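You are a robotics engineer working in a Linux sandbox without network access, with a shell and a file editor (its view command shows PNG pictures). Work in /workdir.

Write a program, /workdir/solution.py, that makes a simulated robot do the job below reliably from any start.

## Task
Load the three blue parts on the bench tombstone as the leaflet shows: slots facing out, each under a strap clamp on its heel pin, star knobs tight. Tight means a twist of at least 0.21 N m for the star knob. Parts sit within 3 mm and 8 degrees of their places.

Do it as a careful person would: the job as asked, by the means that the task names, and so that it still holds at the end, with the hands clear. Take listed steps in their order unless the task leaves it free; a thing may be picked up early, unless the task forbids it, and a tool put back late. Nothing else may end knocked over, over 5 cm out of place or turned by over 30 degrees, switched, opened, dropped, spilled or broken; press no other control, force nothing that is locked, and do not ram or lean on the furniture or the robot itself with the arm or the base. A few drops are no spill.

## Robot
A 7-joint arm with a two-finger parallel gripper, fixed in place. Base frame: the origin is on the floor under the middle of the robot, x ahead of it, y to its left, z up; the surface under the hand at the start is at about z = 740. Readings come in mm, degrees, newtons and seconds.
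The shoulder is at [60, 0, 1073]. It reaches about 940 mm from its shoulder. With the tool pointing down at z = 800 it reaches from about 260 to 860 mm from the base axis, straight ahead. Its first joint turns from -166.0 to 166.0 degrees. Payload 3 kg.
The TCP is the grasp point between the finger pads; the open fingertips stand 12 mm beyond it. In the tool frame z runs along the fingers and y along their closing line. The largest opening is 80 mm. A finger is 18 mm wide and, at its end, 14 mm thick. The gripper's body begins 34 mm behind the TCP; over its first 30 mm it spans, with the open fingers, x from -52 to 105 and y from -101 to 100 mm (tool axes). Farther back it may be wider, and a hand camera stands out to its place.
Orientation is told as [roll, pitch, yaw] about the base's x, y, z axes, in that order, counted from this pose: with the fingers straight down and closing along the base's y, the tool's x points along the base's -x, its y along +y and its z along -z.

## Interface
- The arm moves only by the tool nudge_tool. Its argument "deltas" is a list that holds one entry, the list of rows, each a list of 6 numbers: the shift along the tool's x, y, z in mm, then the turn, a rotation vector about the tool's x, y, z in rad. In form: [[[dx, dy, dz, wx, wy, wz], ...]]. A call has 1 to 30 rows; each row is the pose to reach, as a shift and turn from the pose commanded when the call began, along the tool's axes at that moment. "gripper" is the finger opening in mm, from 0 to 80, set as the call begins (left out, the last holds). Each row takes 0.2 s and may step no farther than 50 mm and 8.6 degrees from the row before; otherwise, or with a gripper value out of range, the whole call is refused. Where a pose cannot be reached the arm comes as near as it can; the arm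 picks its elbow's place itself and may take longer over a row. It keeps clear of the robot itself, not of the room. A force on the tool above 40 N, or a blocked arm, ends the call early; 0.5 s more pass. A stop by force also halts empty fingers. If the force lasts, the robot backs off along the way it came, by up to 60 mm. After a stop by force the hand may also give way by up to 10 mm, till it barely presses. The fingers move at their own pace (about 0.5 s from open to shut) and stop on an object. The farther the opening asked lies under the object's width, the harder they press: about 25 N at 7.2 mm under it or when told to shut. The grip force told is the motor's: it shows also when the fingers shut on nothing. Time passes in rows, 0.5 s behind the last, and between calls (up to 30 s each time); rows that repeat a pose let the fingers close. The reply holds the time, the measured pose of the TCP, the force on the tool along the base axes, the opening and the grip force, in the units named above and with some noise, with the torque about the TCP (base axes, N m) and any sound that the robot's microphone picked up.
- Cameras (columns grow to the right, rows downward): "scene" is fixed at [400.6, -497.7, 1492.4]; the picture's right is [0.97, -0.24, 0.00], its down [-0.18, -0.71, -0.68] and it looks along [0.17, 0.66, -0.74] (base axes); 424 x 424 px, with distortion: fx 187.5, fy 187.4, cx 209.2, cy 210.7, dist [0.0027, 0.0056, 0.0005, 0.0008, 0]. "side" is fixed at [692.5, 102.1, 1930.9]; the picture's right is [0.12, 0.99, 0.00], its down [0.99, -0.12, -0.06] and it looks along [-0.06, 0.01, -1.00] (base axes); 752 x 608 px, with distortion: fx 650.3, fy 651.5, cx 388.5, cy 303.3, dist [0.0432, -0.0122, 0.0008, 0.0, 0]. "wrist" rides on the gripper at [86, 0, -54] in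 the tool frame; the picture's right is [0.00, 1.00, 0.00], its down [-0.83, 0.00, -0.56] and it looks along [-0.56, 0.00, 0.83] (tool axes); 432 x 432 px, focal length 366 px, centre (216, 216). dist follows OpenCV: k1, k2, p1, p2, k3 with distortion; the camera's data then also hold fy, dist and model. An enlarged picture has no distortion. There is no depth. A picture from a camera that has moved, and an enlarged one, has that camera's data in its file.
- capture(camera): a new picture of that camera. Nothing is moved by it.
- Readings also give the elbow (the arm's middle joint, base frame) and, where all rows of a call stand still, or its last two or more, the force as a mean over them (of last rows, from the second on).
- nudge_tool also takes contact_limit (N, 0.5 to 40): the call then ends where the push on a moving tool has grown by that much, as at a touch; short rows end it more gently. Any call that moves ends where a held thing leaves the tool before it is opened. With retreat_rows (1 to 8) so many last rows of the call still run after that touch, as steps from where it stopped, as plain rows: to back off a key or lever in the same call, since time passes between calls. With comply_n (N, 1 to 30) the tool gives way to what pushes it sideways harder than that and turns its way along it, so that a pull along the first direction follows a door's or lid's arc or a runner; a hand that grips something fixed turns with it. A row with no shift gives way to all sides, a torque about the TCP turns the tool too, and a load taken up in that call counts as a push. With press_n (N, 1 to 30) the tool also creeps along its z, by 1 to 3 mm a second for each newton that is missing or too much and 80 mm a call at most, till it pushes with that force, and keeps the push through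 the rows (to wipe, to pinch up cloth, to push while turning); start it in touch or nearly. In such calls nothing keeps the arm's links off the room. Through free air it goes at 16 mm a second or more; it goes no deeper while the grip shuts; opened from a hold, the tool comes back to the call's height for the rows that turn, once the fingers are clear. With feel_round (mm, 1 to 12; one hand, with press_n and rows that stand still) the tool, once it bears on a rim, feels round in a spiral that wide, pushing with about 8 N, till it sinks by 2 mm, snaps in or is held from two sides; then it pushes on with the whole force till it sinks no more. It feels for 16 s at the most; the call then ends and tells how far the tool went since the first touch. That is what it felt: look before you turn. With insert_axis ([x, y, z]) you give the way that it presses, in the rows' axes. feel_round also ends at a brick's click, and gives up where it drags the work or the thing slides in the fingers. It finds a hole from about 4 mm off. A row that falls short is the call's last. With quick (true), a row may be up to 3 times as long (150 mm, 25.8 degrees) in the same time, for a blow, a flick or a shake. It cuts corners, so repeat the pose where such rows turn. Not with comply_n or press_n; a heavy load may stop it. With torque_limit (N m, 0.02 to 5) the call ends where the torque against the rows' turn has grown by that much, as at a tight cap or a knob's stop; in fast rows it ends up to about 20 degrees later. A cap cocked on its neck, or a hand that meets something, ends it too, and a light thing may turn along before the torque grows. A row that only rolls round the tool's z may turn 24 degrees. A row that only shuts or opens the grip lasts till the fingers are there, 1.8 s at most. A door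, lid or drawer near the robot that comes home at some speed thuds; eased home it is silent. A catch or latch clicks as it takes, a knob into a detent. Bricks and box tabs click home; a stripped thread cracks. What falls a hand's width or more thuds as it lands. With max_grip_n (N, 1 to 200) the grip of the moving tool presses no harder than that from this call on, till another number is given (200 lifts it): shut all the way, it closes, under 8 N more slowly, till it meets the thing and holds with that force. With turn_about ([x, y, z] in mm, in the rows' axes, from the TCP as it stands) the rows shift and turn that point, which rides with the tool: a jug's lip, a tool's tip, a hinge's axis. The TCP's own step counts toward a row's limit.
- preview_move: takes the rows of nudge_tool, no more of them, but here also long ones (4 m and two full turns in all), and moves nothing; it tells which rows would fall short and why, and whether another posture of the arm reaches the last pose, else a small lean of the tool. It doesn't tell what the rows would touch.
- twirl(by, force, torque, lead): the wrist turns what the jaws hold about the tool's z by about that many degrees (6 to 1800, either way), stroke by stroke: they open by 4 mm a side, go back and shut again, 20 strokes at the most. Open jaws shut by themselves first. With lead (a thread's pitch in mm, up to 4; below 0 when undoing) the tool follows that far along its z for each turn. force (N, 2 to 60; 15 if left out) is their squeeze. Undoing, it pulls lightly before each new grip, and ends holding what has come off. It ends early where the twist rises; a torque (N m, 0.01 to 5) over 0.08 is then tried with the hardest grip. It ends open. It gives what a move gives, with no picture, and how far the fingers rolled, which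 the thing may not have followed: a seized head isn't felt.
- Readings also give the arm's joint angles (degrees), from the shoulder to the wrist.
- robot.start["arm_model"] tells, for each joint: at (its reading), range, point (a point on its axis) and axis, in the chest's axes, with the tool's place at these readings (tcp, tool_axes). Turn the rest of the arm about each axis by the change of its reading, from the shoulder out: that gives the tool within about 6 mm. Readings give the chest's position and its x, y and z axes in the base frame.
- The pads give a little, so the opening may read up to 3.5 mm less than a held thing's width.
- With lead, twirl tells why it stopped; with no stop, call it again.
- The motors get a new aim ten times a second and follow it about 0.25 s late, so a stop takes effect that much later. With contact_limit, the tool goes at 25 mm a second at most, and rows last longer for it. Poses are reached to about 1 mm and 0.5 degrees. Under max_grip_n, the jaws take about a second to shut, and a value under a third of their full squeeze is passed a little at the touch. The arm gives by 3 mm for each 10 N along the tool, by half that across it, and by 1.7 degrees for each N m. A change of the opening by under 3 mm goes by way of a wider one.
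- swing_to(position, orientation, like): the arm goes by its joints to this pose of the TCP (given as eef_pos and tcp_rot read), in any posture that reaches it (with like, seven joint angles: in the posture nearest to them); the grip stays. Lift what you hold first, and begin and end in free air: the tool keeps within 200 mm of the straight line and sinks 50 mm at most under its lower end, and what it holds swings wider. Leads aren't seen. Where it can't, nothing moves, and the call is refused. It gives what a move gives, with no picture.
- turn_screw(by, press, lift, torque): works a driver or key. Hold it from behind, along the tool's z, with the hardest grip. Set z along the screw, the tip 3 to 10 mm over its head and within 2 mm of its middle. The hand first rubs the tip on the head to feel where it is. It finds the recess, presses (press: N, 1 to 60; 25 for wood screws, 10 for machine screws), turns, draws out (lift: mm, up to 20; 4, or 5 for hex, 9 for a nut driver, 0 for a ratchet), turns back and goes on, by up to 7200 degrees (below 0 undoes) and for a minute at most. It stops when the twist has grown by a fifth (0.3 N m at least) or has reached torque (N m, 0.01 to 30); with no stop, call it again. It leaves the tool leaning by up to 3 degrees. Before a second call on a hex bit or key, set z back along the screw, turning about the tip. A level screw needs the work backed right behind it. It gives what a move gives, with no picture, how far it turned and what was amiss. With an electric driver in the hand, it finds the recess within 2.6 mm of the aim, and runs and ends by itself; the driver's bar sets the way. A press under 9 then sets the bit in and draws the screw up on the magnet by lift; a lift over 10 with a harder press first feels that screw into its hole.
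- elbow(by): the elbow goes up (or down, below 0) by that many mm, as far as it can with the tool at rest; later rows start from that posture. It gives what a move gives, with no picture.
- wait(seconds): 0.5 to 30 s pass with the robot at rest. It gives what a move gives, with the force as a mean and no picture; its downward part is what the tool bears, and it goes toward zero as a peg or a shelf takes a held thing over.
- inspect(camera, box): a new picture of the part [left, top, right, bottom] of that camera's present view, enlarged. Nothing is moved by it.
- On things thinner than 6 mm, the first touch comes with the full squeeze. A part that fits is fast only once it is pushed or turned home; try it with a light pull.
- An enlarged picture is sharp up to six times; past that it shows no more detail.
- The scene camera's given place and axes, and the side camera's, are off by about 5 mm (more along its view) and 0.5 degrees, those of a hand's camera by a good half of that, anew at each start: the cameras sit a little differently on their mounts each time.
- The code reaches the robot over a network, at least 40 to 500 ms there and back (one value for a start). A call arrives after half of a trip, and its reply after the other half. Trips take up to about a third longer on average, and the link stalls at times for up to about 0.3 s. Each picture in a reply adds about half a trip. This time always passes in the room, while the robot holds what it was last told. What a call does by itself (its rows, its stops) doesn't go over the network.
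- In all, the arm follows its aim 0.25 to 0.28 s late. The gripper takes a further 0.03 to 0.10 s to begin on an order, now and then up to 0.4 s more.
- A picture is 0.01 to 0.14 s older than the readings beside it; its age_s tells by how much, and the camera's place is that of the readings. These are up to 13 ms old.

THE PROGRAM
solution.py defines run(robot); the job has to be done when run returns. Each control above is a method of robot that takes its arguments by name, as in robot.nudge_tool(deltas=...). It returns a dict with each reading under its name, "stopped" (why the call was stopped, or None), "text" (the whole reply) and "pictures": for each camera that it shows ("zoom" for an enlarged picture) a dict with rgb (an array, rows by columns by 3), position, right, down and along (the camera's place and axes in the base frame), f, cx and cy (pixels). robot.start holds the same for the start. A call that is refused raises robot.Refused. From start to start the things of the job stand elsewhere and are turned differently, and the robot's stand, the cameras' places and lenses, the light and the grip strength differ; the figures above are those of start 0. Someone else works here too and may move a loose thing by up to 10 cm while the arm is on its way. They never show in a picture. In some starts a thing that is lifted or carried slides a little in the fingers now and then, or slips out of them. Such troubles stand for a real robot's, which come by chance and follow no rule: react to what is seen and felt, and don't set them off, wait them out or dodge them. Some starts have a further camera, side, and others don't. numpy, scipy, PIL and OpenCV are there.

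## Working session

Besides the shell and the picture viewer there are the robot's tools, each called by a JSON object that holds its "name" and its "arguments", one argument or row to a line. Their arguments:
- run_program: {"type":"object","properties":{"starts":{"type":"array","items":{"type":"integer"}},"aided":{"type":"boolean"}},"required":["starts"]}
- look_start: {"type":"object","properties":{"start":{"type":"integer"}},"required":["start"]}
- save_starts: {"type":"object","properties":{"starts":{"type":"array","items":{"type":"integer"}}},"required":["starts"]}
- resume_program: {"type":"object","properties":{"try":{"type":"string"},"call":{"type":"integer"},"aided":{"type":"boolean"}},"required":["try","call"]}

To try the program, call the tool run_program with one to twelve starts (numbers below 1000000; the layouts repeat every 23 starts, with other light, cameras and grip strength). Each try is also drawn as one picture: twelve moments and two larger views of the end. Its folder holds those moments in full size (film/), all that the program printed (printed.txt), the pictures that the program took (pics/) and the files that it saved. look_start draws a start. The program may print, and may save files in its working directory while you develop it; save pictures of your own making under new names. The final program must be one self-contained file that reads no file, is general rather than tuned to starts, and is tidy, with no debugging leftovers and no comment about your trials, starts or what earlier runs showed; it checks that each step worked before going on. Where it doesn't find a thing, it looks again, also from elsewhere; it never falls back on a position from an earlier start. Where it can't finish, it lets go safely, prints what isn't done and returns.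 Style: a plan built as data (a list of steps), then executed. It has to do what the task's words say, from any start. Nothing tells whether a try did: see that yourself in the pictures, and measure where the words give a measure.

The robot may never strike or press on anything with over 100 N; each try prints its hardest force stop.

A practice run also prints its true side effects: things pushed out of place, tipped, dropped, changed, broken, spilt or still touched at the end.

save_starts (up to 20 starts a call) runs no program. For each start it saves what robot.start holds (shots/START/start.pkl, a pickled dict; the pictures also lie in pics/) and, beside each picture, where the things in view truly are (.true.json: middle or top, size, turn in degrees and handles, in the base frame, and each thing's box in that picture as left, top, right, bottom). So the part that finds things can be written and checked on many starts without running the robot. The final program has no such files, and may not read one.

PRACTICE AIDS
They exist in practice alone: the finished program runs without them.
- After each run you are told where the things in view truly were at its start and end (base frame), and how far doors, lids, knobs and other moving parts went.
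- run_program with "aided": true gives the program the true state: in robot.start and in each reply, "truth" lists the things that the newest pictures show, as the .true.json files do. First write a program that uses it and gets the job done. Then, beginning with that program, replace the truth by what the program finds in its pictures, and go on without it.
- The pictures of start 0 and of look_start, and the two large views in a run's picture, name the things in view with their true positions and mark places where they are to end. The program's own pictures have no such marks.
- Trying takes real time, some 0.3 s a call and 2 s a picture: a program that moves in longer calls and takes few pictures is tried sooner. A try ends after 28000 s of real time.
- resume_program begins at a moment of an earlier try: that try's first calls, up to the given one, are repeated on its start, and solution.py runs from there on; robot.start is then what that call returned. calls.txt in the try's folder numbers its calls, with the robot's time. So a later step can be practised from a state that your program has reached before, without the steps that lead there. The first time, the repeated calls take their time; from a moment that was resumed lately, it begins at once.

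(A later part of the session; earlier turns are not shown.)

```bash
cd /workdir && cat src/s8*
```

```text
# ---------------------------------------------------------------- handling

class Hands:
    """Takes things, sets them down and fits them."""

    TOUCH = 5.0

    def __init__(self, eyes):
        self.eyes, self.pilot, self.scene, self.arm = eyes, eyes.pilot, eyes.scene, eyes.pilot.arm
        self.held = None
        self.width = 0.0
        self.setbacks = 0

    def hold(self, held):
        """Note what is in the hand, with its pose in the tool frame."""
        self.held = held
        self.pilot.load = held.boxes if held else Boxes()

    def grasp(self):
        return Grasps(inverse(self.held.pose)[None], np.array([self.width]), np.zeros(1))

    def shortfall(self, tool, step):
        """Go gently to a tool pose; tell how far above it something stopped the hand."""
        self.arm.line(tool, step=step, contact_limit=self.TOUCH)
        if self.held and self.arm.opening < self.width - 6:
            raise Trouble(f"the {self.held.kind.name} slipped out")
        return self.arm.tool[2, 3] - tool[2, 3]

    def lower(self, tool, step=10.0):
        if self.shortfall(tool, step) > 2.5:
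            raise Trouble("something is in the way")

    def come_over(self, thing, tool, joints):
        """Bring the fingertips just over a thing, look once more, and return the tool pose put right."""
        self.pilot.hover(tool, joints)
        tips = fingers(self.arm.opening).at(tool).corners()[..., 2].min()
        lift = shift((thing.top - tips + 14) * Z)
        self.lower(lift @ tool)
        correction = self.eyes.confirm(thing)
        if correction is None:
            raise Trouble(f"the {thing.kind.name} is not where it was")
        self.pilot.align(lift @ correction @ tool)
        return correction @ tool

    def take(self, pick):
        thing = pick.thing
        self.arm.grip(pick.opening)
        tool = self.come_over(thing, pick.tool, pick.joints)
        self.lower(tool, 3.0)
        self.arm.grip(0)
        log(f"  gripped {self.arm.opening} off {(inverse(tool) @ self.arm.tool)[:3, 3].round(1)}")
        if abs(self.arm.opening - pick.grasp.widths[0] + 0.5) > 3.5:
            self.arm.grip(pick.opening)
            raise Trouble(f"the fingers did not shut well on the {thing.kind.name}")
        miss = (inverse(tool) @ self.arm.tool)[:3, 3] * [1, 0, 1]
        self.scene.things.remove(thing)
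        self.width, self.setbacks = self.arm.opening, 0
        self.hold(Thing(thing.kind, shift(-miss) @ inverse(pick.grasp.frames[0])))
        if not self.pilot.rise():
            raise Trouble(f"the {thing.kind.name} did not come up well")

    def drag(self, thing, first, joints, last):
        """Press the shut fingertips on a thing and draw it over the table."""
        self.arm.grip(0)
        tool = self.come_over(thing, first, joints)
        if not 1 < self.shortfall(shift(-8 * Z) @ tool, 1.5) < 11:
            raise Trouble(f"the fingertips did not meet the top of the {thing.kind.name}")
        press = dict(press_n=10 if thing.kind is STRAP else 6, insert_axis=(-tool[2, :3]).tolist())
        self.arm.stand(5, **press)
        self.arm.line(last @ inverse(first) @ self.arm.aim, step=9, turn_step=2, **press)
        thing.pose = self.arm.tool @ inverse(first) @ thing.pose
        self.arm.stand(1)
        self.pilot.rise()

    def come_with(self, plan):
        """Bring the held thing over the pose that a plan gives for its grasp, however it has slid."""
        for _ in range(3):
            target, joints, final = plan(self.grasp())
            tool = target @ inverse(self.held.pose)
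            self.pilot.hover(tool, joints)
            seen = self.eyes.in_hand(self.held)
            if seen is None and not final:
                return target, final
            if seen is None:
                raise Trouble(f"the {self.held.kind.name} is not seen in the hand")
            change = seen.pose @ inverse(self.held.pose)
            self.hold(seen)
            if np.linalg.norm(change[:3, 3]) < 2.5 and np.linalg.norm(rotation_vector(change)) < 3:
                return target, final
        raise Trouble(f"the {self.held.kind.name} keeps sliding")

    def let_go(self, pose_, station=None):
        self.scene.things.append(Thing(self.held.kind, pose_, station))
        self.hold(None)
        self.arm.line(self.arm.tool)
        self.arm.grip(self.width + 2 * Planner.RELEASE_GAP)

    def set_down(self, target):
        tool = target @ inverse(self.held.pose)
        self.lower(shift(10 * Z) @ tool)
        self.pilot.align(shift(8 * Z) @ tool)
        if self.shortfall(shift(-2 * Z) @ tool, 1.0) > 8:
            raise Trouble("something is in the way")
        self.let_go(target)
        self.pilot.rise()

    def insert(self, target, station):
        """Slide the held thing on its dowel or stud or into its hole, and let go only once it is well in."""
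        kind = self.held.kind
        seat = self.scene.place_for(kind, station)
        tool = target @ inverse(self.held.pose)
        early = moved(target, kind.points)[:, 2].min() - seat[2, 3]
        entry = shift((kind.depth - early + 3.5) * Z) @ tool
        if kind is PART:
            off_the_face = shift(-5 * seat[:3, 0])
            self.arm.line(shift(*(off_the_face @ entry)[:2, 3], self.arm.aim[2, 3]) @ pose(entry[:3, :3]))
            self.lower(off_the_face @ shift(2 * Z) @ entry)
        else:
            self.lower(shift(5 * Z) @ entry)
        self.pilot.align(entry)
        log(f"  entry off {(self.arm.tool - entry)[:3, 3].round(1)}")
        beyond = 0 if kind is PIN else 2.5
        left = self.shortfall(shift(-beyond * Z) @ tool, 1.0) - beyond + early
        log(f"  left {left:.1f} early {early:.1f} off {(self.arm.tool - tool)[:3, 3].round(1)} force {self.arm.reading['ft_force']}")
        if kind is not KNOB and left > kind.depth - 4.5:
            self.arm.stand(3, press_n=8, feel_round=3, insert_axis=(-tool[2, :3]).tolist())
            left = self.arm.tool[2, 3] - tool[2, 3] + early
            log(f"  felt: left {left:.1f} off {(self.arm.tool - tool)[:3, 3].round(1)} {self.arm.reading['text'].splitlines()[-1]}")
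            if left > kind.depth - 4.5:
                raise Trouble(f"the {kind.name} did not go in")
        if kind is KNOB:
            self.start_thread()
        self.let_go(seat, station)
        self.pilot.rise()

    def start_thread(self):
        """Turn the held knob on its stud until a light pull no longer lifts it."""
        for feeling in ({}, dict(feel_round=2)):
            self.arm.stand(4, press_n=4, **feeling)
            self.arm.line(self.arm.aim @ turn(Z, 100), press_n=4, turn_step=12)
            self.arm.stand(1)
            height = self.arm.tool[2, 3]
            self.arm.line(shift(5 * Z) @ self.arm.aim, step=0.5, contact_limit=7)
            log(f"  pulled {self.arm.tool[2, 3] - height:.1f} from {height:.1f} {self.arm.reading['ft_force']} {self.arm.stopped} {self.arm.joints[6]}")
            if self.arm.tool[2, 3] < height + 2.5:
                return
        raise Trouble("the star knob did not catch its thread")

    def put_down_here(self):
        """As a last resort, lower the held thing on to whatever is under it."""
        self.arm.line(shift((TABLE_HEIGHT - self.arm.aim[2, 3]) * Z) @ self.arm.aim, step=4, contact_limit=self.TOUCH)
        self.let_go(self.arm.tool @ self.held.pose)
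        self.pilot.rise()


class Wrist:
    """Runs a knob down its thread and tightens it."""

    THREAD_PITCH = 1.25
    TIGHT, AMPLY_TIGHT = 0.22, 0.28     # N m, as the mean of five readings
    OPENING = 48.0
    HIGHEST, LOWEST = 16.0, 8.0     # of the grasp point, over the top of the stud
    WOUND_BACK = -110.0             # the last joint, with room for a long turn

    def __init__(self, pilot):
        self.pilot, self.arm = pilot, pilot.arm

    def screw_down(self, stud):
        tools = np.array([shift(stud + self.HIGHEST * Z) @ turn(Z, yaw) @ DOWN for yaw in range(0, 360, 15)])
        joints, reached = self.arm.kinematics.solve(tools)
        best = np.argmin(np.where(reached, np.abs(joints[:, 6] - self.WOUND_BACK), np.inf))
        self.arm.grip(self.OPENING)
        self.pilot.hover(tools[best], joints[best])
        if not self.arm.line(tools[best], step=5, contact_limit=Hands.TOUCH):
            raise Trouble("something is in the way")
        for _ in range(7):
            self.arm.call("twirl", by=1800, force=15, torque=0.2, lead=self.THREAD_PITCH)
            log(f"  twirl {self.arm.tool[:3, 3].round(1)} {self.arm.reading['clock']} {self.arm.joints} {self.arm.stopped} {self.arm.reading['fingers rolled']}")
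            seated = self.arm.stopped
            self.wind_back(stud, self.LOWEST if seated else self.arm.tool[2, 3] - stud[2])
            if seated and self.tighten():
                self.pilot.rise()
                return
        raise Trouble("the star knob does not come tight")

    def wind_back(self, stud, height):
        """With the fingers open round the knob, roll back and come upright over the stud again."""
        self.arm.grip(self.OPENING)
        place = shift(stud + np.clip(height, self.LOWEST, self.HIGHEST) * Z)
        yaw, angle = heading(self.arm.tool[:3, 1]) - 90, self.arm.joints[6] - self.WOUND_BACK
        for share in (0.5, 1):
            self.arm.line(place @ turn(Z, yaw + share * angle) @ DOWN, turn_step=8)
        self.pilot.align(self.arm.aim)

    def tighten(self):
        """Roll on with the hardest grip, past where the fingers slip; tell whether the knob then bears the twist."""
        self.arm.grip(0)
        if self.arm.opening < 25:
            raise Trouble("the star knob is not on its stud")
        self.arm.line(self.arm.aim @ turn(Z, 110), turn_step=12)
        twists, borne = [], 0.0
        while len(twists) < 45 and borne < self.AMPLY_TIGHT:
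            self.arm.line(self.arm.aim @ turn(Z, 2))
            twists.append(self.arm.reading["wrist_torque"][2])
            borne = max(borne, sum(twists[-5:]) / 5)
        log(f"  twists {twists} grip {self.arm.reading['finger_force']} j7 {self.arm.joints[6]}")
        self.arm.grip(self.OPENING)
        return borne >= self.TIGHT


# ---------------------------------------------------------------- the job

@dataclass(frozen=True)
class Step:
    """One line of the plan; its action names a method of Job."""
    action: str
    kind: Kind = None
    station: float = None

    def __str__(self):
        where = "" if self.station is None else f" at the {STATION_NAMES[self.station]} station"
        return self.action + (f" {self.kind.name}" if self.kind else "") + where


PLAN = [
    Step("survey"),
    *[Step("load", PART, station) for station in STATIONS],
    Step("inspect", PART),
    Step("clear"),
    *[Step("load", PIN, station) for station in STATIONS],
    Step("inspect", PIN),
    *[Step("load", STRAP, station) for station in STATIONS],
    Step("inspect", STRAP),
    *[Step(action, KNOB, station) for station in STATIONS for action in ("load", "tighten")],
    Step("inspect", KNOB),
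]
WIND_UP = [Step("withdraw")]
TRIES_PER_STEP = 24


class Job:
    """Carries out the steps of the plan."""

    def __init__(self, robot):
        self.arm, self.scene = Arm(robot), Scene()
        self.pilot = Pilot(self.arm, self.scene)
        self.eyes = Eyes(self.pilot)
        self.hands, self.wrist = Hands(self.eyes), Wrist(self.pilot)
        self.planner = Planner(self.arm.kinematics, self.scene)
        self.finished = set()
        self.troubled = False

    def is_done(self, step):
        if step.station is None:
            return step in self.finished
        thing = self.scene.loaded(step.kind, step.station)
        return thing is not None and (step.action == "load" or thing.tight)

    def survey(self, step):
        self.eyes.survey(self.eyes.find_bench())
        self.finished.add(step)

    def inspect(self, step):
        loaded = [other for other in PLAN if other.action == "load" and self.is_done(other)]
        self.eyes.inspect()
        if not all(map(self.is_done, loaded)):
            raise Trouble("something is not in its place")
        self.finished.add(step)

    def tighten(self, step):
        self.wrist.screw_down(self.scene.place_for(KNOB, step.station)[:3, 3])
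        self.scene.loaded(KNOB, step.station).tight = True

    def clear(self, step):
        """Bring out what the arm could no longer reach once the tombstone is loaded."""
        fixed = self.scene.obstacles(*self.scene.things, table=False)
        full = sum(map(self.scene.room_for, STATIONS), fixed)
        for thing in self.scene.things:
            if thing.station is None and not any(self.planner.picks(thing, full.grown(1))):
                log(f"  clearing {thing.kind.name}")
                return self.move(thing, None)
        self.finished.add(step)

    def load(self, step):
        """Bring the easiest thing of a kind towards a station, after whatever lies in its place."""
        for thing in self.scene.in_the_way(step.station):
            return self.move(thing, step.station if thing.kind is step.kind else None)
        things = self.scene.loose(step.kind)
        if not things:
            raise Hopeless(f"no {step.kind.name} is to be seen")
        picks = [self.planner.best_pick(thing, step.station) for thing in things]
        self.move(things[int(np.argmin([pick.cost if pick else np.inf for pick in picks]))], step.station)

    def move(self, thing, station):
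        """Take a thing one stage on its way to a station or, with none, to a free spot."""
        self.eyes.examine(thing.middle, 3 if thing.kind is PART else 2)
        found = [other for other in self.scene.near(thing.middle, 130) if other.kind is thing.kind]
        if not found:
            raise Trouble(f"the {thing.kind.name} is gone from its place")
        thing = found[0]
        pick = self.planner.best_pick(thing, station)
        if pick is None:
            return self.make_room(thing)
        log(f"  {thing.kind.name} at {thing.middle.round(1)} cost {pick.cost:.1f} lean {angle_between(pick.tool[:3, 2], -Z):.0f} grasp {pick.grasp.frames[0][:3, 3].round(1)}")
        try:
            self.hands.take(pick)
        except Trouble:
            self.planner.failed_picks.append(pick.tool)
            raise
        self.deliver(station)

    def make_room(self, thing):
        """Make a thing that is hemmed in or too far away fit to be taken."""
        may_topple = np.ptp(thing.points[:, 2]) > 30
        remedies = (self.move_neighbour, self.drag_free) if may_topple else (self.drag_free, self.move_neighbour)
        if not any(remedy(thing) for remedy in remedies):
            raise Trouble(f"the {thing.kind.name} cannot be reached")

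    def drag_free(self, thing):
        drag = self.planner.best_drag(thing)
        if drag:
            log(f"  dragging {thing.kind.name} by {(drag[2] - drag[0])[:3, 3].round()}")
            self.hands.drag(thing, *drag)
        return drag is not None

    def move_neighbour(self, thing):
        for other in self.scene.near(thing.middle, 170)[1:]:
            if self.planner.best_pick(other, None):
                self.move(other, None)
                return True
        return False

    def deliver(self, station):
        kind = self.hands.held.kind
        target, final = self.hands.come_with(lambda grasp: self.planner.best_place(kind, station, grasp))
        if final:
            self.hands.insert(target, station)
        else:
            log(f"  staging at {target[:3, 3].round()}")
            self.hands.set_down(target)

    def withdraw(self, step):
        if self.scene.bench is not None:
            self.arm.grip(FULL_OPENING)
            self.eyes.look((-60, 0, 100), 420)
        self.finished.add(step)

    def recover(self, step):
        """After trouble, come back into free air; if something fell, see where it went and what it hit."""
        self.arm.stand(2)
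        lost = self.hands.held and self.arm.opening < self.hands.width - 6
        if lost:
            self.hands.hold(None)
        self.pilot.rise()
        if (lost or step.action == "tighten") and any(thing.station is not None for thing in self.scene.things):
            self.eyes.inspect()
        if step.action != "survey" and not self.hands.held and not self.scene.is_complete():
            self.eyes.survey()

    def attempt(self, step):
        """Work on a step. What is still in the hand goes first: to its station, or else back to the table."""
        if self.troubled:
            self.troubled = False
            self.recover(step)
        elif not self.hands.held:
            getattr(self, step.action)(step)
        else:
            self.hands.setbacks += 1
            if self.hands.setbacks > 5:
                self.hands.put_down_here()
            else:
                self.deliver(step.station if self.hands.held.kind is step.kind and self.hands.setbacks < 3 else None)

    def execute(self, plan):
        """Work on the first open step of a plan until none is left or one won't succeed; return those left."""
        tries = dict.fromkeys(plan, 0)
        while (pending := [step for step in plan if not self.is_done(step)]) and tries[pending[0]] < TRIES_PER_STEP:
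            step = pending[0]
            tries[step] += 1
            log(f"{step} ({self.arm.reading['clock']:.0f} s)")
            try:
                self.attempt(step)
            except Exception as trouble:
                log("" if isinstance(trouble, Trouble) else "CRASH " + __import__("traceback").format_exc())
                print(f"{step}: {trouble}")
                self.troubled = True
                tries[step] += isinstance(trouble, Hopeless) * TRIES_PER_STEP // 4
        return pending


def run(robot):
    job = Job(robot)
    undone = job.execute(PLAN) + job.execute(WIND_UP)
    print("Not done: " + "; ".join(map(str, undone)) if undone else "The tombstone is loaded and the knobs are tight.")
```

```bash
cd /workdir && cat src/s4* src/s7*
```

```text
# ---------------------------------------------------------------- the loose things
# A thing's frame has its origin at the foot of its hole or shank, and the bench's axes once it is in place.

@dataclass(eq=False)
class Kind:
    """The shape of one kind of thing, and where on the tombstone it belongs."""
    name: str
    colour: str
    pieces: list        # convex pieces, for its outline
    boxes: Boxes        # for keeping clear of it
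    rests: list         # (rotation, turn after which it looks the same) for each way that it can lie
    seat: tuple         # x and z of its place in the bench frame
    depth: float        # how far it slides, on its dowel or stud or in its hole, to get there

    def __post_init__(self):
        self.points = np.vstack(self.pieces)
        self.middle = (self.points.min(0) + self.points.max(0)) / 2
        self.radius = np.linalg.norm(self.points - self.middle, axis=1).max()

    def resting(self, rotation, spot):
        """Its pose when it lies so turned on a spot."""
        points = moved(rotation, self.points - self.middle)
        return shift(spot - points[:, 2].min() * Z) @ rotation @ shift(-self.middle)


def round_boxes(radius, z0, z1):
    bar = Boxes.spanning((-0.96 * radius, 0.96 * radius, -0.42 * radius, 0.42 * radius, z0, z1))
    return bar + bar.at(turn(Z, 60)) + bar.at(turn(Z, 120))


UPRIGHT = np.eye(4)
STAR_PROFILE = ((-1, 7.4), (0, 8.4), (0, 20), (-1, 21))
LOBE = np.vstack([ring(4.5 + bevel, z, 12) + [x, 0, 0] for x in (-12.3, 12.3) for bevel, z in STAR_PROFILE])
PART = Kind(name="blue part", colour="blue",
            pieces=bevelled(Boxes.spanning((-14, 14, -23.5, 23.5, 0, 104), (-14, -9, -25.8, 25.8, 0, 104),
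                                           (9, 14, -25.8, 25.8, 0, 104)), 1),
            boxes=Boxes.spanning((-14, 14, -26, 26, 0, 104)),
            rests=[(UPRIGHT, 180), (turn(Y, 90), 180), (turn(X, 90), 180)],
            seat=(DOWEL_X, LEDGE_TOP), depth=DOWEL_TOP - LEDGE_TOP)
PIN = Kind(name="heel pin", colour="gold",
           pieces=[lathe((7.7, 16), (8.9, 17.2), (8.9, 32.7), (7.6, 34)), lathe((3.6, 0), (4.9, 1.3), (4.9, 16))],
           boxes=round_boxes(9, 16, 34) + Boxes.spanning((-4.5, 4.5, -4.5, 4.5, 0, 16)),
           rests=[(UPRIGHT, 1), (turn(Y, 180), 1), (turn(Y, 90), 360)],
           seat=(HOLE_X, BLOCK_TOP - 16), depth=16)
STRAP = Kind(name="strap clamp", colour="dark",
             pieces=[extruded(12.7, (-40, 0), (-40, 6.7), (-16, 16), (41.5, 16), (41.5, 0))],
             boxes=Boxes.spanning((-40, 42, -13, 13, 0, 16)),
             rests=[(rest, 360) for rest in (UPRIGHT, turn(X, 180), turn(X, 90), turn(X, -90), turn(Y, 90))],
             seat=(STUD_X, STUD_TOP - 24), depth=24)
KNOB = Kind(name="star knob", colour="red",
            pieces=[lathe(*[(13.2 + bevel, z) for bevel, z in STAR_PROFILE]), lathe((9.15, 0), (9.15, 8)),
                    *[moved(turn(Z, angle), LOBE) for angle in (0, 60, 120)]],
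            boxes=round_boxes(16.2, 7, 21) + Boxes.spanning((-8, 8, -8, 8, 0, 7)),
            rests=[(UPRIGHT, 60), (turn(Y, 180), 60),
                   *[(turn(Y, tilt) @ turn(Z, roll), 360) for tilt in (90, 45) for roll in (-15, -45)]],
            seat=(STUD_X, STUD_TOP), depth=0)
KINDS = (PART, PIN, STRAP, KNOB)
# The slots in a part's face: middle and half size, along its y and z.
POCKETS = [(0, 52, 16, 8.5)] + [(y, 52 + z, 3.5, 10) for y in (-12, 12) for z in (-29, 29)]


@dataclass(eq=False)
class Thing:
    """One loose or loaded thing; a loaded one has a station."""
    kind: Kind
    pose: np.ndarray
    station: float = None
    tight: bool = False

    @property
    def middle(self):
        return moved(self.pose, self.kind.middle)

    @property
    def points(self):
        return moved(self.pose, self.kind.points)

    @property
    def top(self):
        return self.points[:, 2].max()

    @property
    def pieces(self):
        return [moved(self.pose, piece) for piece in self.kind.pieces]

    @property
    def boxes(self):
        return self.kind.boxes.at(self.pose)


# How far a fit may shift a thing along x, y, z and turn it about them.
ON_A_LEVEL = np.array([20, 20, 20, 1e-3, 1e-3, 20])
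ON_ITS_SUPPORT = np.array([20, 20, 1e-3, 1e-3, 1e-3, 20])
ANY_WAY = np.full(6, 20)


def trace(thing, views, screens, reach):
    """Follow a thing's outline in the pictures.

    For each point of it that should be seen: how it moves outward with a shift and turn of the
    thing, how far out the real edge is, whether there is one, and how exact that is (mm)."""
    columns = [np.zeros((0, 9))]
    pieces, middle, colour = thing.pieces, thing.middle, thing.kind.colour
    for view in views:
        scale = view.scale(middle)
        if view.local(middle)[2] < 20:
            continue
        points, normals = view.outline(pieces, max(2.0 * scale, 2))
        pixels = view.project(points)
        seen = view.sees(points, screens.before) & (view.sample(screens.unclear(view), pixels + 2 * normals) < 0.5)
        if not seen.any():
            continue
        points, normals, pixels = points[seen], normals[seen], pixels[seen]
        miss, edge = view.border(colour, pixels, normals, max(reach * scale, 2))
        rates = view.rates(points, normals) / scale
        columns.append(np.c_[rates, np.radians(np.cross(points - middle, rates)), miss / scale, edge,
                             np.full(len(miss), 0.5 + 0.7 / scale)])
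    columns = np.vstack(columns)
    return columns[:, :6], *columns[:, 6:].T


def fit(thing, views, screens, reaches, give, axes=np.eye(3)):
    """Fit a thing to the pictures. give tells how far it may be off, along and about the axes.

    Returns the fitted thing and the share of its outline that agrees with the pictures."""
    basis = np.kron(np.eye(2), axes)
    stiffness, total = 2 / give ** 2, np.zeros(6)
    for reach in reaches:
        rows, misses, found, slack = trace(thing, views, screens, reach)
        if found.sum() < 8:
            return thing, 0.0
        rows = rows @ basis
        change = np.zeros(6)
        for _ in range(3):
            weighted = rows.T * found / (slack ** 2 + (3 * slack * (misses - rows @ change) / reach) ** 2)
            change = np.linalg.solve(weighted @ rows + np.diag(stiffness), weighted @ misses - stiffness * total)
        total += change
        step, middle = basis @ change, thing.middle
        thing = Thing(thing.kind, shift(middle + step[:3]) @ turn(step[3:]) @ shift(-middle) @ thing.pose)
    return thing, float(np.sum(found / (1 + ((misses - rows @ change) / slack) ** 4)) / max(len(found), 25))


def in_sight(thing, views, screens):
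    """Whether the pictures show enough of a thing's outline to tell anything."""
    return len(trace(thing, views, screens, 2)[1]) >= 18


def slot_evidence(part, views, screens):
    """Above 0 if the pictures show the part's slots on the side that its pose has them, else below."""
    across, along = np.meshgrid(np.arange(-22.0, 23), np.arange(4.0, 101))
    pockets = np.any([(abs(across - y) < width) & (abs(along - z) < height) for y, z, width, height in POCKETS], 0)
    evidence = 0.0
    for side in (-1, 1):
        points = moved(part.pose, np.stack([np.full_like(across, 14 * side), across, along], -1))
        for view in views:
            facing = side * part.pose[:3, 0] @ unit(view.eye - part.middle)
            pixels = view.project(points)
            seen = view.sees(points, screens.before.grown(3)) & (view.sample(view.purity("blue"), pixels) > 0.5)
            seen = pockets & (cv2.erode(seen.astype(np.uint8), np.ones((7, 7))) > 0)
            if facing > 0.15 and seen.sum() > 100:
                shade = np.log(view.sample(view.brightness(), pixels))
                detail = np.abs(cv2.GaussianBlur(shade, (0, 0), 1) - cv2.GaussianBlur(shade, (0, 0), 3.5))
                slotted = np.clip(np.log(np.median(detail[seen]) / 0.015), -1, 1)
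                evidence -= side * slotted * seen.sum() / pockets.sum() * min(2 * facing, 1)
    return evidence


class Screens:
    """What hides a thing of one colour: boxes before it, and parts of pictures that tell nothing of it."""

    def __init__(self, scene, colour, others):
        self.before = sum((other.boxes for other in others), (FIXTURE + STUDS).grown(-0.7).at(scene.bench))
        self.ground = list(scene.leaflet.corners())
        if colour == "dark":
            dark = PALLET + RACKS + Boxes.spanning((-36, 0, -135, 135, 38, BLOCK_TOP))
            self.ground += list(dark.at(scene.bench).corners())
        self.unlike = [piece for other in others if other.kind.colour != colour for piece in other.pieces]
        self.unlike.append(BLOCK.at(scene.bench).corners()[0, 1::2])
        self.like = [piece for other in others if other.kind.colour == colour for piece in other.pieces]
        self.masks = {}

    def unclear(self, view):
        if view not in self.masks:
            mask = view.silhouette(self.ground) > view.silhouette(self.unlike)
            mask = mask | view.silhouette(self.like + list(view.hand.corners()))
            self.masks[view] = cv2.dilate(mask, np.ones((3, 3))).astype(np.float32)
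        return self.masks[view]


class Scene:
    """What is known of the bench and the things on it."""

    def __init__(self):
        self.bench = None
        self.leaflet = Boxes.spanning((-2000, 2000, -2000, 2000, 0, TABLE_HEIGHT + 275))
        self.things = []
        self.doubts = {}    # for each kind, spots where the last search saw its colour but could not make out a thing

    def obstacles(self, *without, table=True):
        boxes = self.leaflet
        if self.bench is not None:
            boxes += (FIXTURE + DOWELS + STUDS + PEGS + SCREW_HEADS + (TABLE if table else Boxes())).at(self.bench)
        return sum((thing.boxes for thing in self.things if thing not in without), boxes)

    def loose(self, kind):
        return [thing for thing in self.things if thing.kind is kind and thing.station is None]

    def missing(self, kind):
        return sum(thing.kind is kind for thing in self.things) < len(STATIONS)

    def is_complete(self):
        return not any(self.missing(kind) for kind in KINDS)

    def near(self, point, radius):
        """The loose things within a radius of a point, the nearest first."""
        apart = {thing: np.linalg.norm(thing.middle - point) for thing in self.things if thing.station is None}
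        return sorted((thing for thing in apart if apart[thing] < radius), key=apart.get)

    def loaded(self, kind, station):
        return next((thing for thing in self.things if thing.kind is kind and thing.station == station), None)

    def place_for(self, kind, station):
        return self.bench @ shift(kind.seat[0], station, kind.seat[1])

    def room_for(self, station):
        """The room that a fully loaded station takes."""
        return sum((kind.boxes.at(self.place_for(kind, station)) for kind in KINDS), Boxes())

    def in_the_way(self, station):
        """The loose things that lie where something is to go at a station."""
        room = self.room_for(station)
        return [thing for thing in self.things if thing.station is None and thing.boxes.gaps(room).min() < 12]

    def screens(self, colour, without=None):
        return Screens(self, colour, [thing for thing in self.things if thing is not without])

    def floor(self, points):
        """The height of the table or the tombstone under each point."""
        local = moved(inverse(self.bench), points)[..., None, :2]
        over = np.all(np.abs(local - FIXTURE.frames[:, :2, 3]) < FIXTURE.halves[:, :2], -1)
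        return TABLE_HEIGHT + np.max(over * 2 * FIXTURE.halves[:, 2], -1)

    def observe(self, views, middle, radius, kinds=KINDS):
        """Bring the loose things within a radius up to date: confirm, drop or add them."""
        for kind in kinds:
            for thing in self.loose(kind):
                screens = self.screens(kind.colour, thing)
                witnesses = self.witnesses(thing.middle, views, screens)
                if np.linalg.norm((thing.middle - middle)[:2]) < radius and len(witnesses) > 1:
                    fitted, share = self.settle(thing, witnesses, screens, (4, 3))
                    if share > 0.55:
                        thing.pose = fitted.pose
                    else:
                        self.things.remove(thing)
            self.search(kind, views, middle, radius)

    @staticmethod
    def witnesses(point, views, screens, count=4):
        """The views that see a point best, from well apart."""
        views = [view for view in views if view.shows(view.project(point), 15 * view.scale(point))
                 and view.sees(point[None] + 6 * Z, screens.before)[0]]
        chosen = []
        while views and len(chosen) < count:
            apart = [min([angle_between(view.eye - point, other.eye - point) for other in chosen] + [35])
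                     for view in views]
            chosen.append(views.pop(int(np.argmax([view.scale(point) * (a + 5) for view, a in zip(views, apart)]))))
        return chosen

    def search(self, kind, views, middle, radius):
        """Add the things of a kind whose colour shows where nothing known explains it."""
        cell = 4.0
        local = np.stack(np.meshgrid(np.arange(-370, 300, cell), np.arange(-605, 605, cell), [0]), -1)[:, :, 0]
        spots = moved(self.bench, local)
        spots[..., 2] = self.floor(spots)
        wanted = np.linalg.norm((spots - middle)[..., :2], axis=-1) < radius
        screens, self.doubts[kind] = None, []
        for _ in range(12):
            if screens is None:
                screens = self.screens(kind.colour)
                votes, count = np.zeros((2,) + wanted.shape)
                for view in views:
                    points = spots[wanted] + min(kind.middle[2], 16) * Z
                    vote = self.votes(view, kind, points, screens)
                    votes[wanted] += vote
                    count[wanted] += vote != 0
                promise = cv2.blur(votes / (count + 0.7), (3, 3))
            spot = np.unravel_index(np.argmax(promise * wanted), wanted.shape)
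            if (promise * wanted)[spot] < 0.25:
                break
            thing, share = self.identify(kind, spots[spot], views, screens)
            if share > 0.55 and thing.boxes.gaps(screens.before + self.leaflet).min() > -5:
                self.things.append(thing)
                screens = None
            else:
                self.doubts[kind].append(spots[spot])
                wanted &= np.linalg.norm(spots - spots[spot], axis=-1) > 0.6 * kind.radius + 8
        if kind is PART:
            for part in self.loose(PART):
                if slot_evidence(part, views, self.screens("blue", part)) < 0:
                    part.pose = part.pose @ turn(Z, 180)

    @staticmethod
    def votes(view, kind, points, screens):
        """For each point, whether the view shows the kind's colour there (1), another (-1) or can't tell (0)."""
        pixels = view.project(points)
        clear = view.sees(points, screens.before) * (view.sample(screens.unclear(view), pixels) < 0.5)
        return np.clip((view.sample(view.purity(kind.colour), pixels) - 0.42) / 0.25, -1, 1) * clear

    def identify(self, kind, spot, views, screens):
        """The best pose for a thing of a kind near a spot, from all the ways that it can lie."""
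        views = self.witnesses(spot + 10 * Z, views, screens)
        if len(views) < 2:
            return None, 0.0
        cell, half = kind.radius / 16, 50
        offsets = cell * np.stack(np.meshgrid(*[np.arange(-half, half + 1)] * 2, [0]), -1)[:, :, 0]
        guesses = []
        for rest, period in kind.rests:
            level = moved(kind.resting(rest, spot), kind.middle)
            plans = [self.votes(view, kind, level + offsets, screens).astype(np.float32) for view in views]
            options = []
            for yaw in range(0, period, 15):
                guess = Thing(kind, kind.resting(turn(Z, yaw) @ rest, spot))
                match = 0
                for view, plan in zip(views, plans):
                    shadow = np.zeros((61, 61), np.uint8)
                    for piece in guess.pieces:
                        cast = view.eye + (piece - view.eye) * (level[2] - view.eye[2]) / (piece[:, 2:] - view.eye[2])
                        hull = cv2.convexHull((8 * ((cast - level)[:, :2] / cell + 30)).astype(np.int32))
                        cv2.fillConvexPoly(shadow, hull, 1, shift=3)
                    match = match + cv2.matchTemplate(plan, shadow.astype(np.float32), cv2.TM_CCORR)
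                _, score, _, where = cv2.minMaxLoc(match)
                options.append((score, yaw, shift(*(cell * (np.array(where) - half + 30)), 0) @ guess.pose))
            options.sort(key=lambda option: -option[0])
            guesses += options[:1] + [other for other in options if 50 < abs(other[1] - options[0][1]) < 310][:1]
        guesses.sort(key=lambda guess: -guess[0])
        fits = [self.settle(Thing(kind, T), views, screens, (8, 6, 4, 3)) for score, _, T in guesses[:4]
                if score > 0.7 * guesses[0][0]]
        return max(fits, key=lambda result: result[1], default=(None, 0.0))

    def settle(self, thing, views, screens, reaches):
        """Fit a thing as lying flat on its support, or, if that agrees much less, as leaning."""
        fine = (2, 1.5, 1.5)
        level, _ = fit(thing, views, screens, reaches, ON_A_LEVEL)
        points = level.points
        floors = np.r_[self.floor(points), self.floor(level.middle), TABLE_HEIGHT, TABLE_HEIGHT + level.kind.seat[1]]
        drop = floors[np.argmin(np.abs(floors - points[:, 2].min()))] - points[:, 2].min()
        level, share = fit(Thing(level.kind, shift(drop * Z) @ level.pose), views, screens, (3,) + fine, ON_ITS_SUPPORT)
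        if share < 0.75:
            leaning, leaning_share = fit(thing, views, screens, tuple(np.repeat(reaches, 2)) + fine, ANY_WAY)
            propped = leaning.boxes.gaps(self.obstacles(thing)).min() < 3
            if propped and leaning_share - 0.12 > share:
                return leaning, leaning_share - 0.12
        return level, share


# ---------------------------------------------------------------- looking

class Eyes:
    """Takes the pictures that keep the scene up to date."""

    ROUND_THE_BLOCK = ((0, 0), (0.3, -0.5), (0.6, 0), (0.3, 0.5), (-0.3, 0))
    # Spots in the bench frame to look at, with the slant of the line of sight.
    SWEEPS = ([(110, y, 0, 0) for y in (330, 40, -220, -480)]
              + [(-160, y, 0, 0) for y in (-480, -220, 40, 330)],
              [(-200, y, -0.2, 0.3) for y in (450, 180, -90, -360)]
              + [(60, y, 0.3, -0.3) for y in (-420, -150, 120, 390)],
              [(0, y, 0.5, 0.2) for y in (480, 240, 0, -240, -480)]
              + [(200, y, 0.1, -0.2) for y in (-480, -160, 160, 480)])

    def __init__(self, pilot):
        self.pilot, self.scene = pilot, pilot.scene
        self.camera = Camera(pilot.arm)

    def look(self, spot, range_, slant=(0, 0), span=None):
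        """A picture of a spot of the bench frame."""
        point = moved(self.scene.bench, spot)
        self.pilot.face(point, range_, self.scene.bench[:3, :3] @ [*slant, -1])
        return self.camera.take(point if span else None, span)

    def sweep(self, number):
        return [self.look((x, y, 0), 520, slant) for x, y, *slant in self.SWEEPS[number]]

    def find_bench(self):
        """Find the tombstone and the leaflet, calibrate the camera, and return the pictures used."""
        for ahead, bearing in [(ahead, bearing) for ahead in (650, 500) for bearing in (5, -35, 45, -75, 85)]:
            self.pilot.face(moved(turn(Z, bearing), [ahead, 0, TABLE_HEIGHT]), 560, -Z)
            view = self.camera.take()
            self.camera.balance([view])
            bench, share = fit_bench([view], guess_bench(view)[1], (10, 6, 4, 3, 2))
            if share > 0.6:
                break
        else:
            raise Trouble("the tombstone was not found")
        self.scene.bench = bench
        views = [self.look((20, 0, 100), 400, slant) for slant in self.ROUND_THE_BLOCK] + self.sweep(0)
        self.camera.balance(views)
        self.scene.bench, share = fit_bench(views, bench, (12, 10, 8, 6, 4, 3, 2, 1.5, 1.5), calibrate=True)
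        score, board = find_leaflet(views[2:3] + views[5:9], self.scene.bench)
        log(f"bench {self.scene.bench[:3, 3].round(1)} {heading(self.scene.bench[:3, 0]):.1f} share {share:.2f} leaflet {score:.2f}")
        if share < 0.5 or score < 0.35:
            raise Trouble("the tombstone or the leaflet is not seen clearly")
        self.scene.leaflet = LEAFLET.at(board)
        return views

    def survey(self, views=()):
        """Look over the table, from more and more sides until all things are accounted for, and last from close by."""
        views = list(views)
        for number in range(len(self.SWEEPS)):
            if number or not views:
                views += self.sweep(number)
            self.scene.observe(views, self.scene.bench[:3, 3], 2000)
            log("survey " + " | ".join(f"{t.kind.name[-4:]} {t.middle.round().astype(int)} {angle_between(t.pose[:3, 2], Z):.0f}" for t in self.scene.things if t.station is None))
            if self.scene.is_complete():
                return
        for kind, spots in dict(self.scene.doubts).items():
            for spot in spots[:3]:
                if self.scene.missing(kind):
                    log(f"  doubt {kind.name} {spot.round()}")
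                    self.examine(spot + 10 * Z, 4)

    def examine(self, point, count):
        """Look closely at the things round a point, from several sides."""
        tools, joints, sights = self.pilot.viewpoints(point, 330, (-30, -15, 0, 15, 30, 42))
        screens = self.scene.screens("dark", *self.scene.near(point, 20)[:1]).before + self.scene.leaflet
        unhidden = screens.grown(4).entries(point + 6 * Z, (tools @ CAMERA_MOUNT)[:, :3, 3]) > 1
        views = []
        for _ in range(count if len(tools) else 0):
            apart = np.min([angle_between(sights, view.frame[:3, 2]) for view in views] + [np.full(len(tools), 50)], 0)
            slant = np.minimum(angle_between(sights, -Z), 30)
            best = np.argmax(apart + 0.4 * slant + 60 * unhidden - 0.25 * self.pilot.effort(joints))
            self.pilot.go(tools[best], joints[best])
            views.append(self.camera.take(point, 290))
        self.scene.observe(views, point, 125)

    def confirm(self, thing):
        """With the hand just over a thing: the shift and turn that it is off by, or None if it is not there."""
        view = self.camera.take(thing.middle, 2 * thing.kind.radius + 30)
        screens = self.scene.screens(thing.kind.colour, thing)
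        if not in_sight(thing, [view], screens):
            log("  confirm: not in sight")
            return np.eye(4)
        fitted, share = fit(thing, [view], screens, (4, 3, 2, 1.5), ON_ITS_SUPPORT)
        log(f"  confirm {share:.2f} {(fitted.middle - thing.middle).round(1)} {rotation_vector(fitted.pose @ inverse(thing.pose))[2]:.1f}")
        return fitted.pose @ inverse(thing.pose) if share > 0.4 else None

    def in_hand(self, held):
        """A held thing (its pose in the tool frame) as it really sits between the fingers, or None."""
        tool = self.pilot.arm.tool
        thing = Thing(held.kind, tool @ held.pose)
        view = self.camera.take(thing.middle, 2 * thing.kind.radius + 30)
        screens = self.scene.screens(thing.kind.colour)
        if not in_sight(thing, [view], screens):
            log("  in hand: not in sight")
            return held
        firm = fit(thing, [view], screens, (2, 1.5, 1), np.array([0.7, 0.3, 0.3, 0.3, 0.7, 0.5]), tool[:3, :3])
        slid = fit(thing, [view], screens, (12, 9, 6, 4, 3, 2, 1.5, 1), np.array([8, 0.3, 8, 0.5, 15, 1]), tool[:3, :3])
        log("\n".join(f"  {name} {share:.2f} {((fitted.middle - thing.middle) @ tool[:3, :3]).round(2)} {(rotation_vector(fitted.pose @ inverse(thing.pose)) @ tool[:3, :3]).round(1)}" for name, (fitted, share) in (("firm", firm), ("slid", slid))))
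        fitted, share = slid if slid[1] > firm[1] + 0.1 else firm
        return Thing(held.kind, inverse(tool) @ fitted.pose) if share > 0.3 else None

    def inspect(self):
        """Look at all that is loaded; what is not as it should be counts as loose or lost again."""
        views = [self.look((15, 0, 140), 380, slant, 330) for slant in ((0.7, 0.4), (0.7, -0.4), (0, 0), (-0.45, 0))]
        for kind, station in product(KINDS, STATIONS):
            thing, strap = self.scene.loaded(kind, station), self.scene.loaded(STRAP, station)
            if thing is None or kind is PIN and strap:
                continue
            screens = self.scene.screens(kind.colour, thing)
            fitted, share = self.refit(thing, views, screens)
            if kind is PART and slot_evidence(fitted, views, screens) < -0.3:
                fitted.pose = fitted.pose @ turn(Z, 180)
            off = inverse(self.scene.place_for(kind, station)) @ fitted.pose
            log(f"  {kind.name} {station} {share:.2f} {off[:3, 3].round(1)} {heading(off[:3, 0]):.1f}")
            askew = kind in (PART, STRAP) and (np.linalg.norm(off[:2, 3]) > 3 or abs(heading(off[:3, 0])) > 5)
            if share < 0.35:
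                self.scene.things.remove(thing)
            elif askew and not self.scene.loaded(KNOB, station):
                thing.pose, thing.station = fitted.pose, None
            if strap and not self.scene.loaded(kind, station) and kind is PART:
                strap.station = None

    @staticmethod
    def refit(thing, views, screens):
        """Fit a loaded thing, which may have turned on its stud or gone down its thread."""
        changes = {STRAP: [turn(Z, yaw) for yaw in range(12, 360, 12)],
                   KNOB: [shift(0, 0, z) @ turn(Z, yaw) for z in (0, -4, -8) for yaw in (0, 20, 40)]}
        best = (thing, -1.0)
        for change in [UPRIGHT] + changes.get(thing.kind, []):
            if best[1] < 0.55:
                guess = Thing(thing.kind, thing.pose @ change)
                best = max(best, fit(guess, views, screens, (4, 3, 2, 1.5), ON_A_LEVEL), key=lambda result: result[1])
        return best
```

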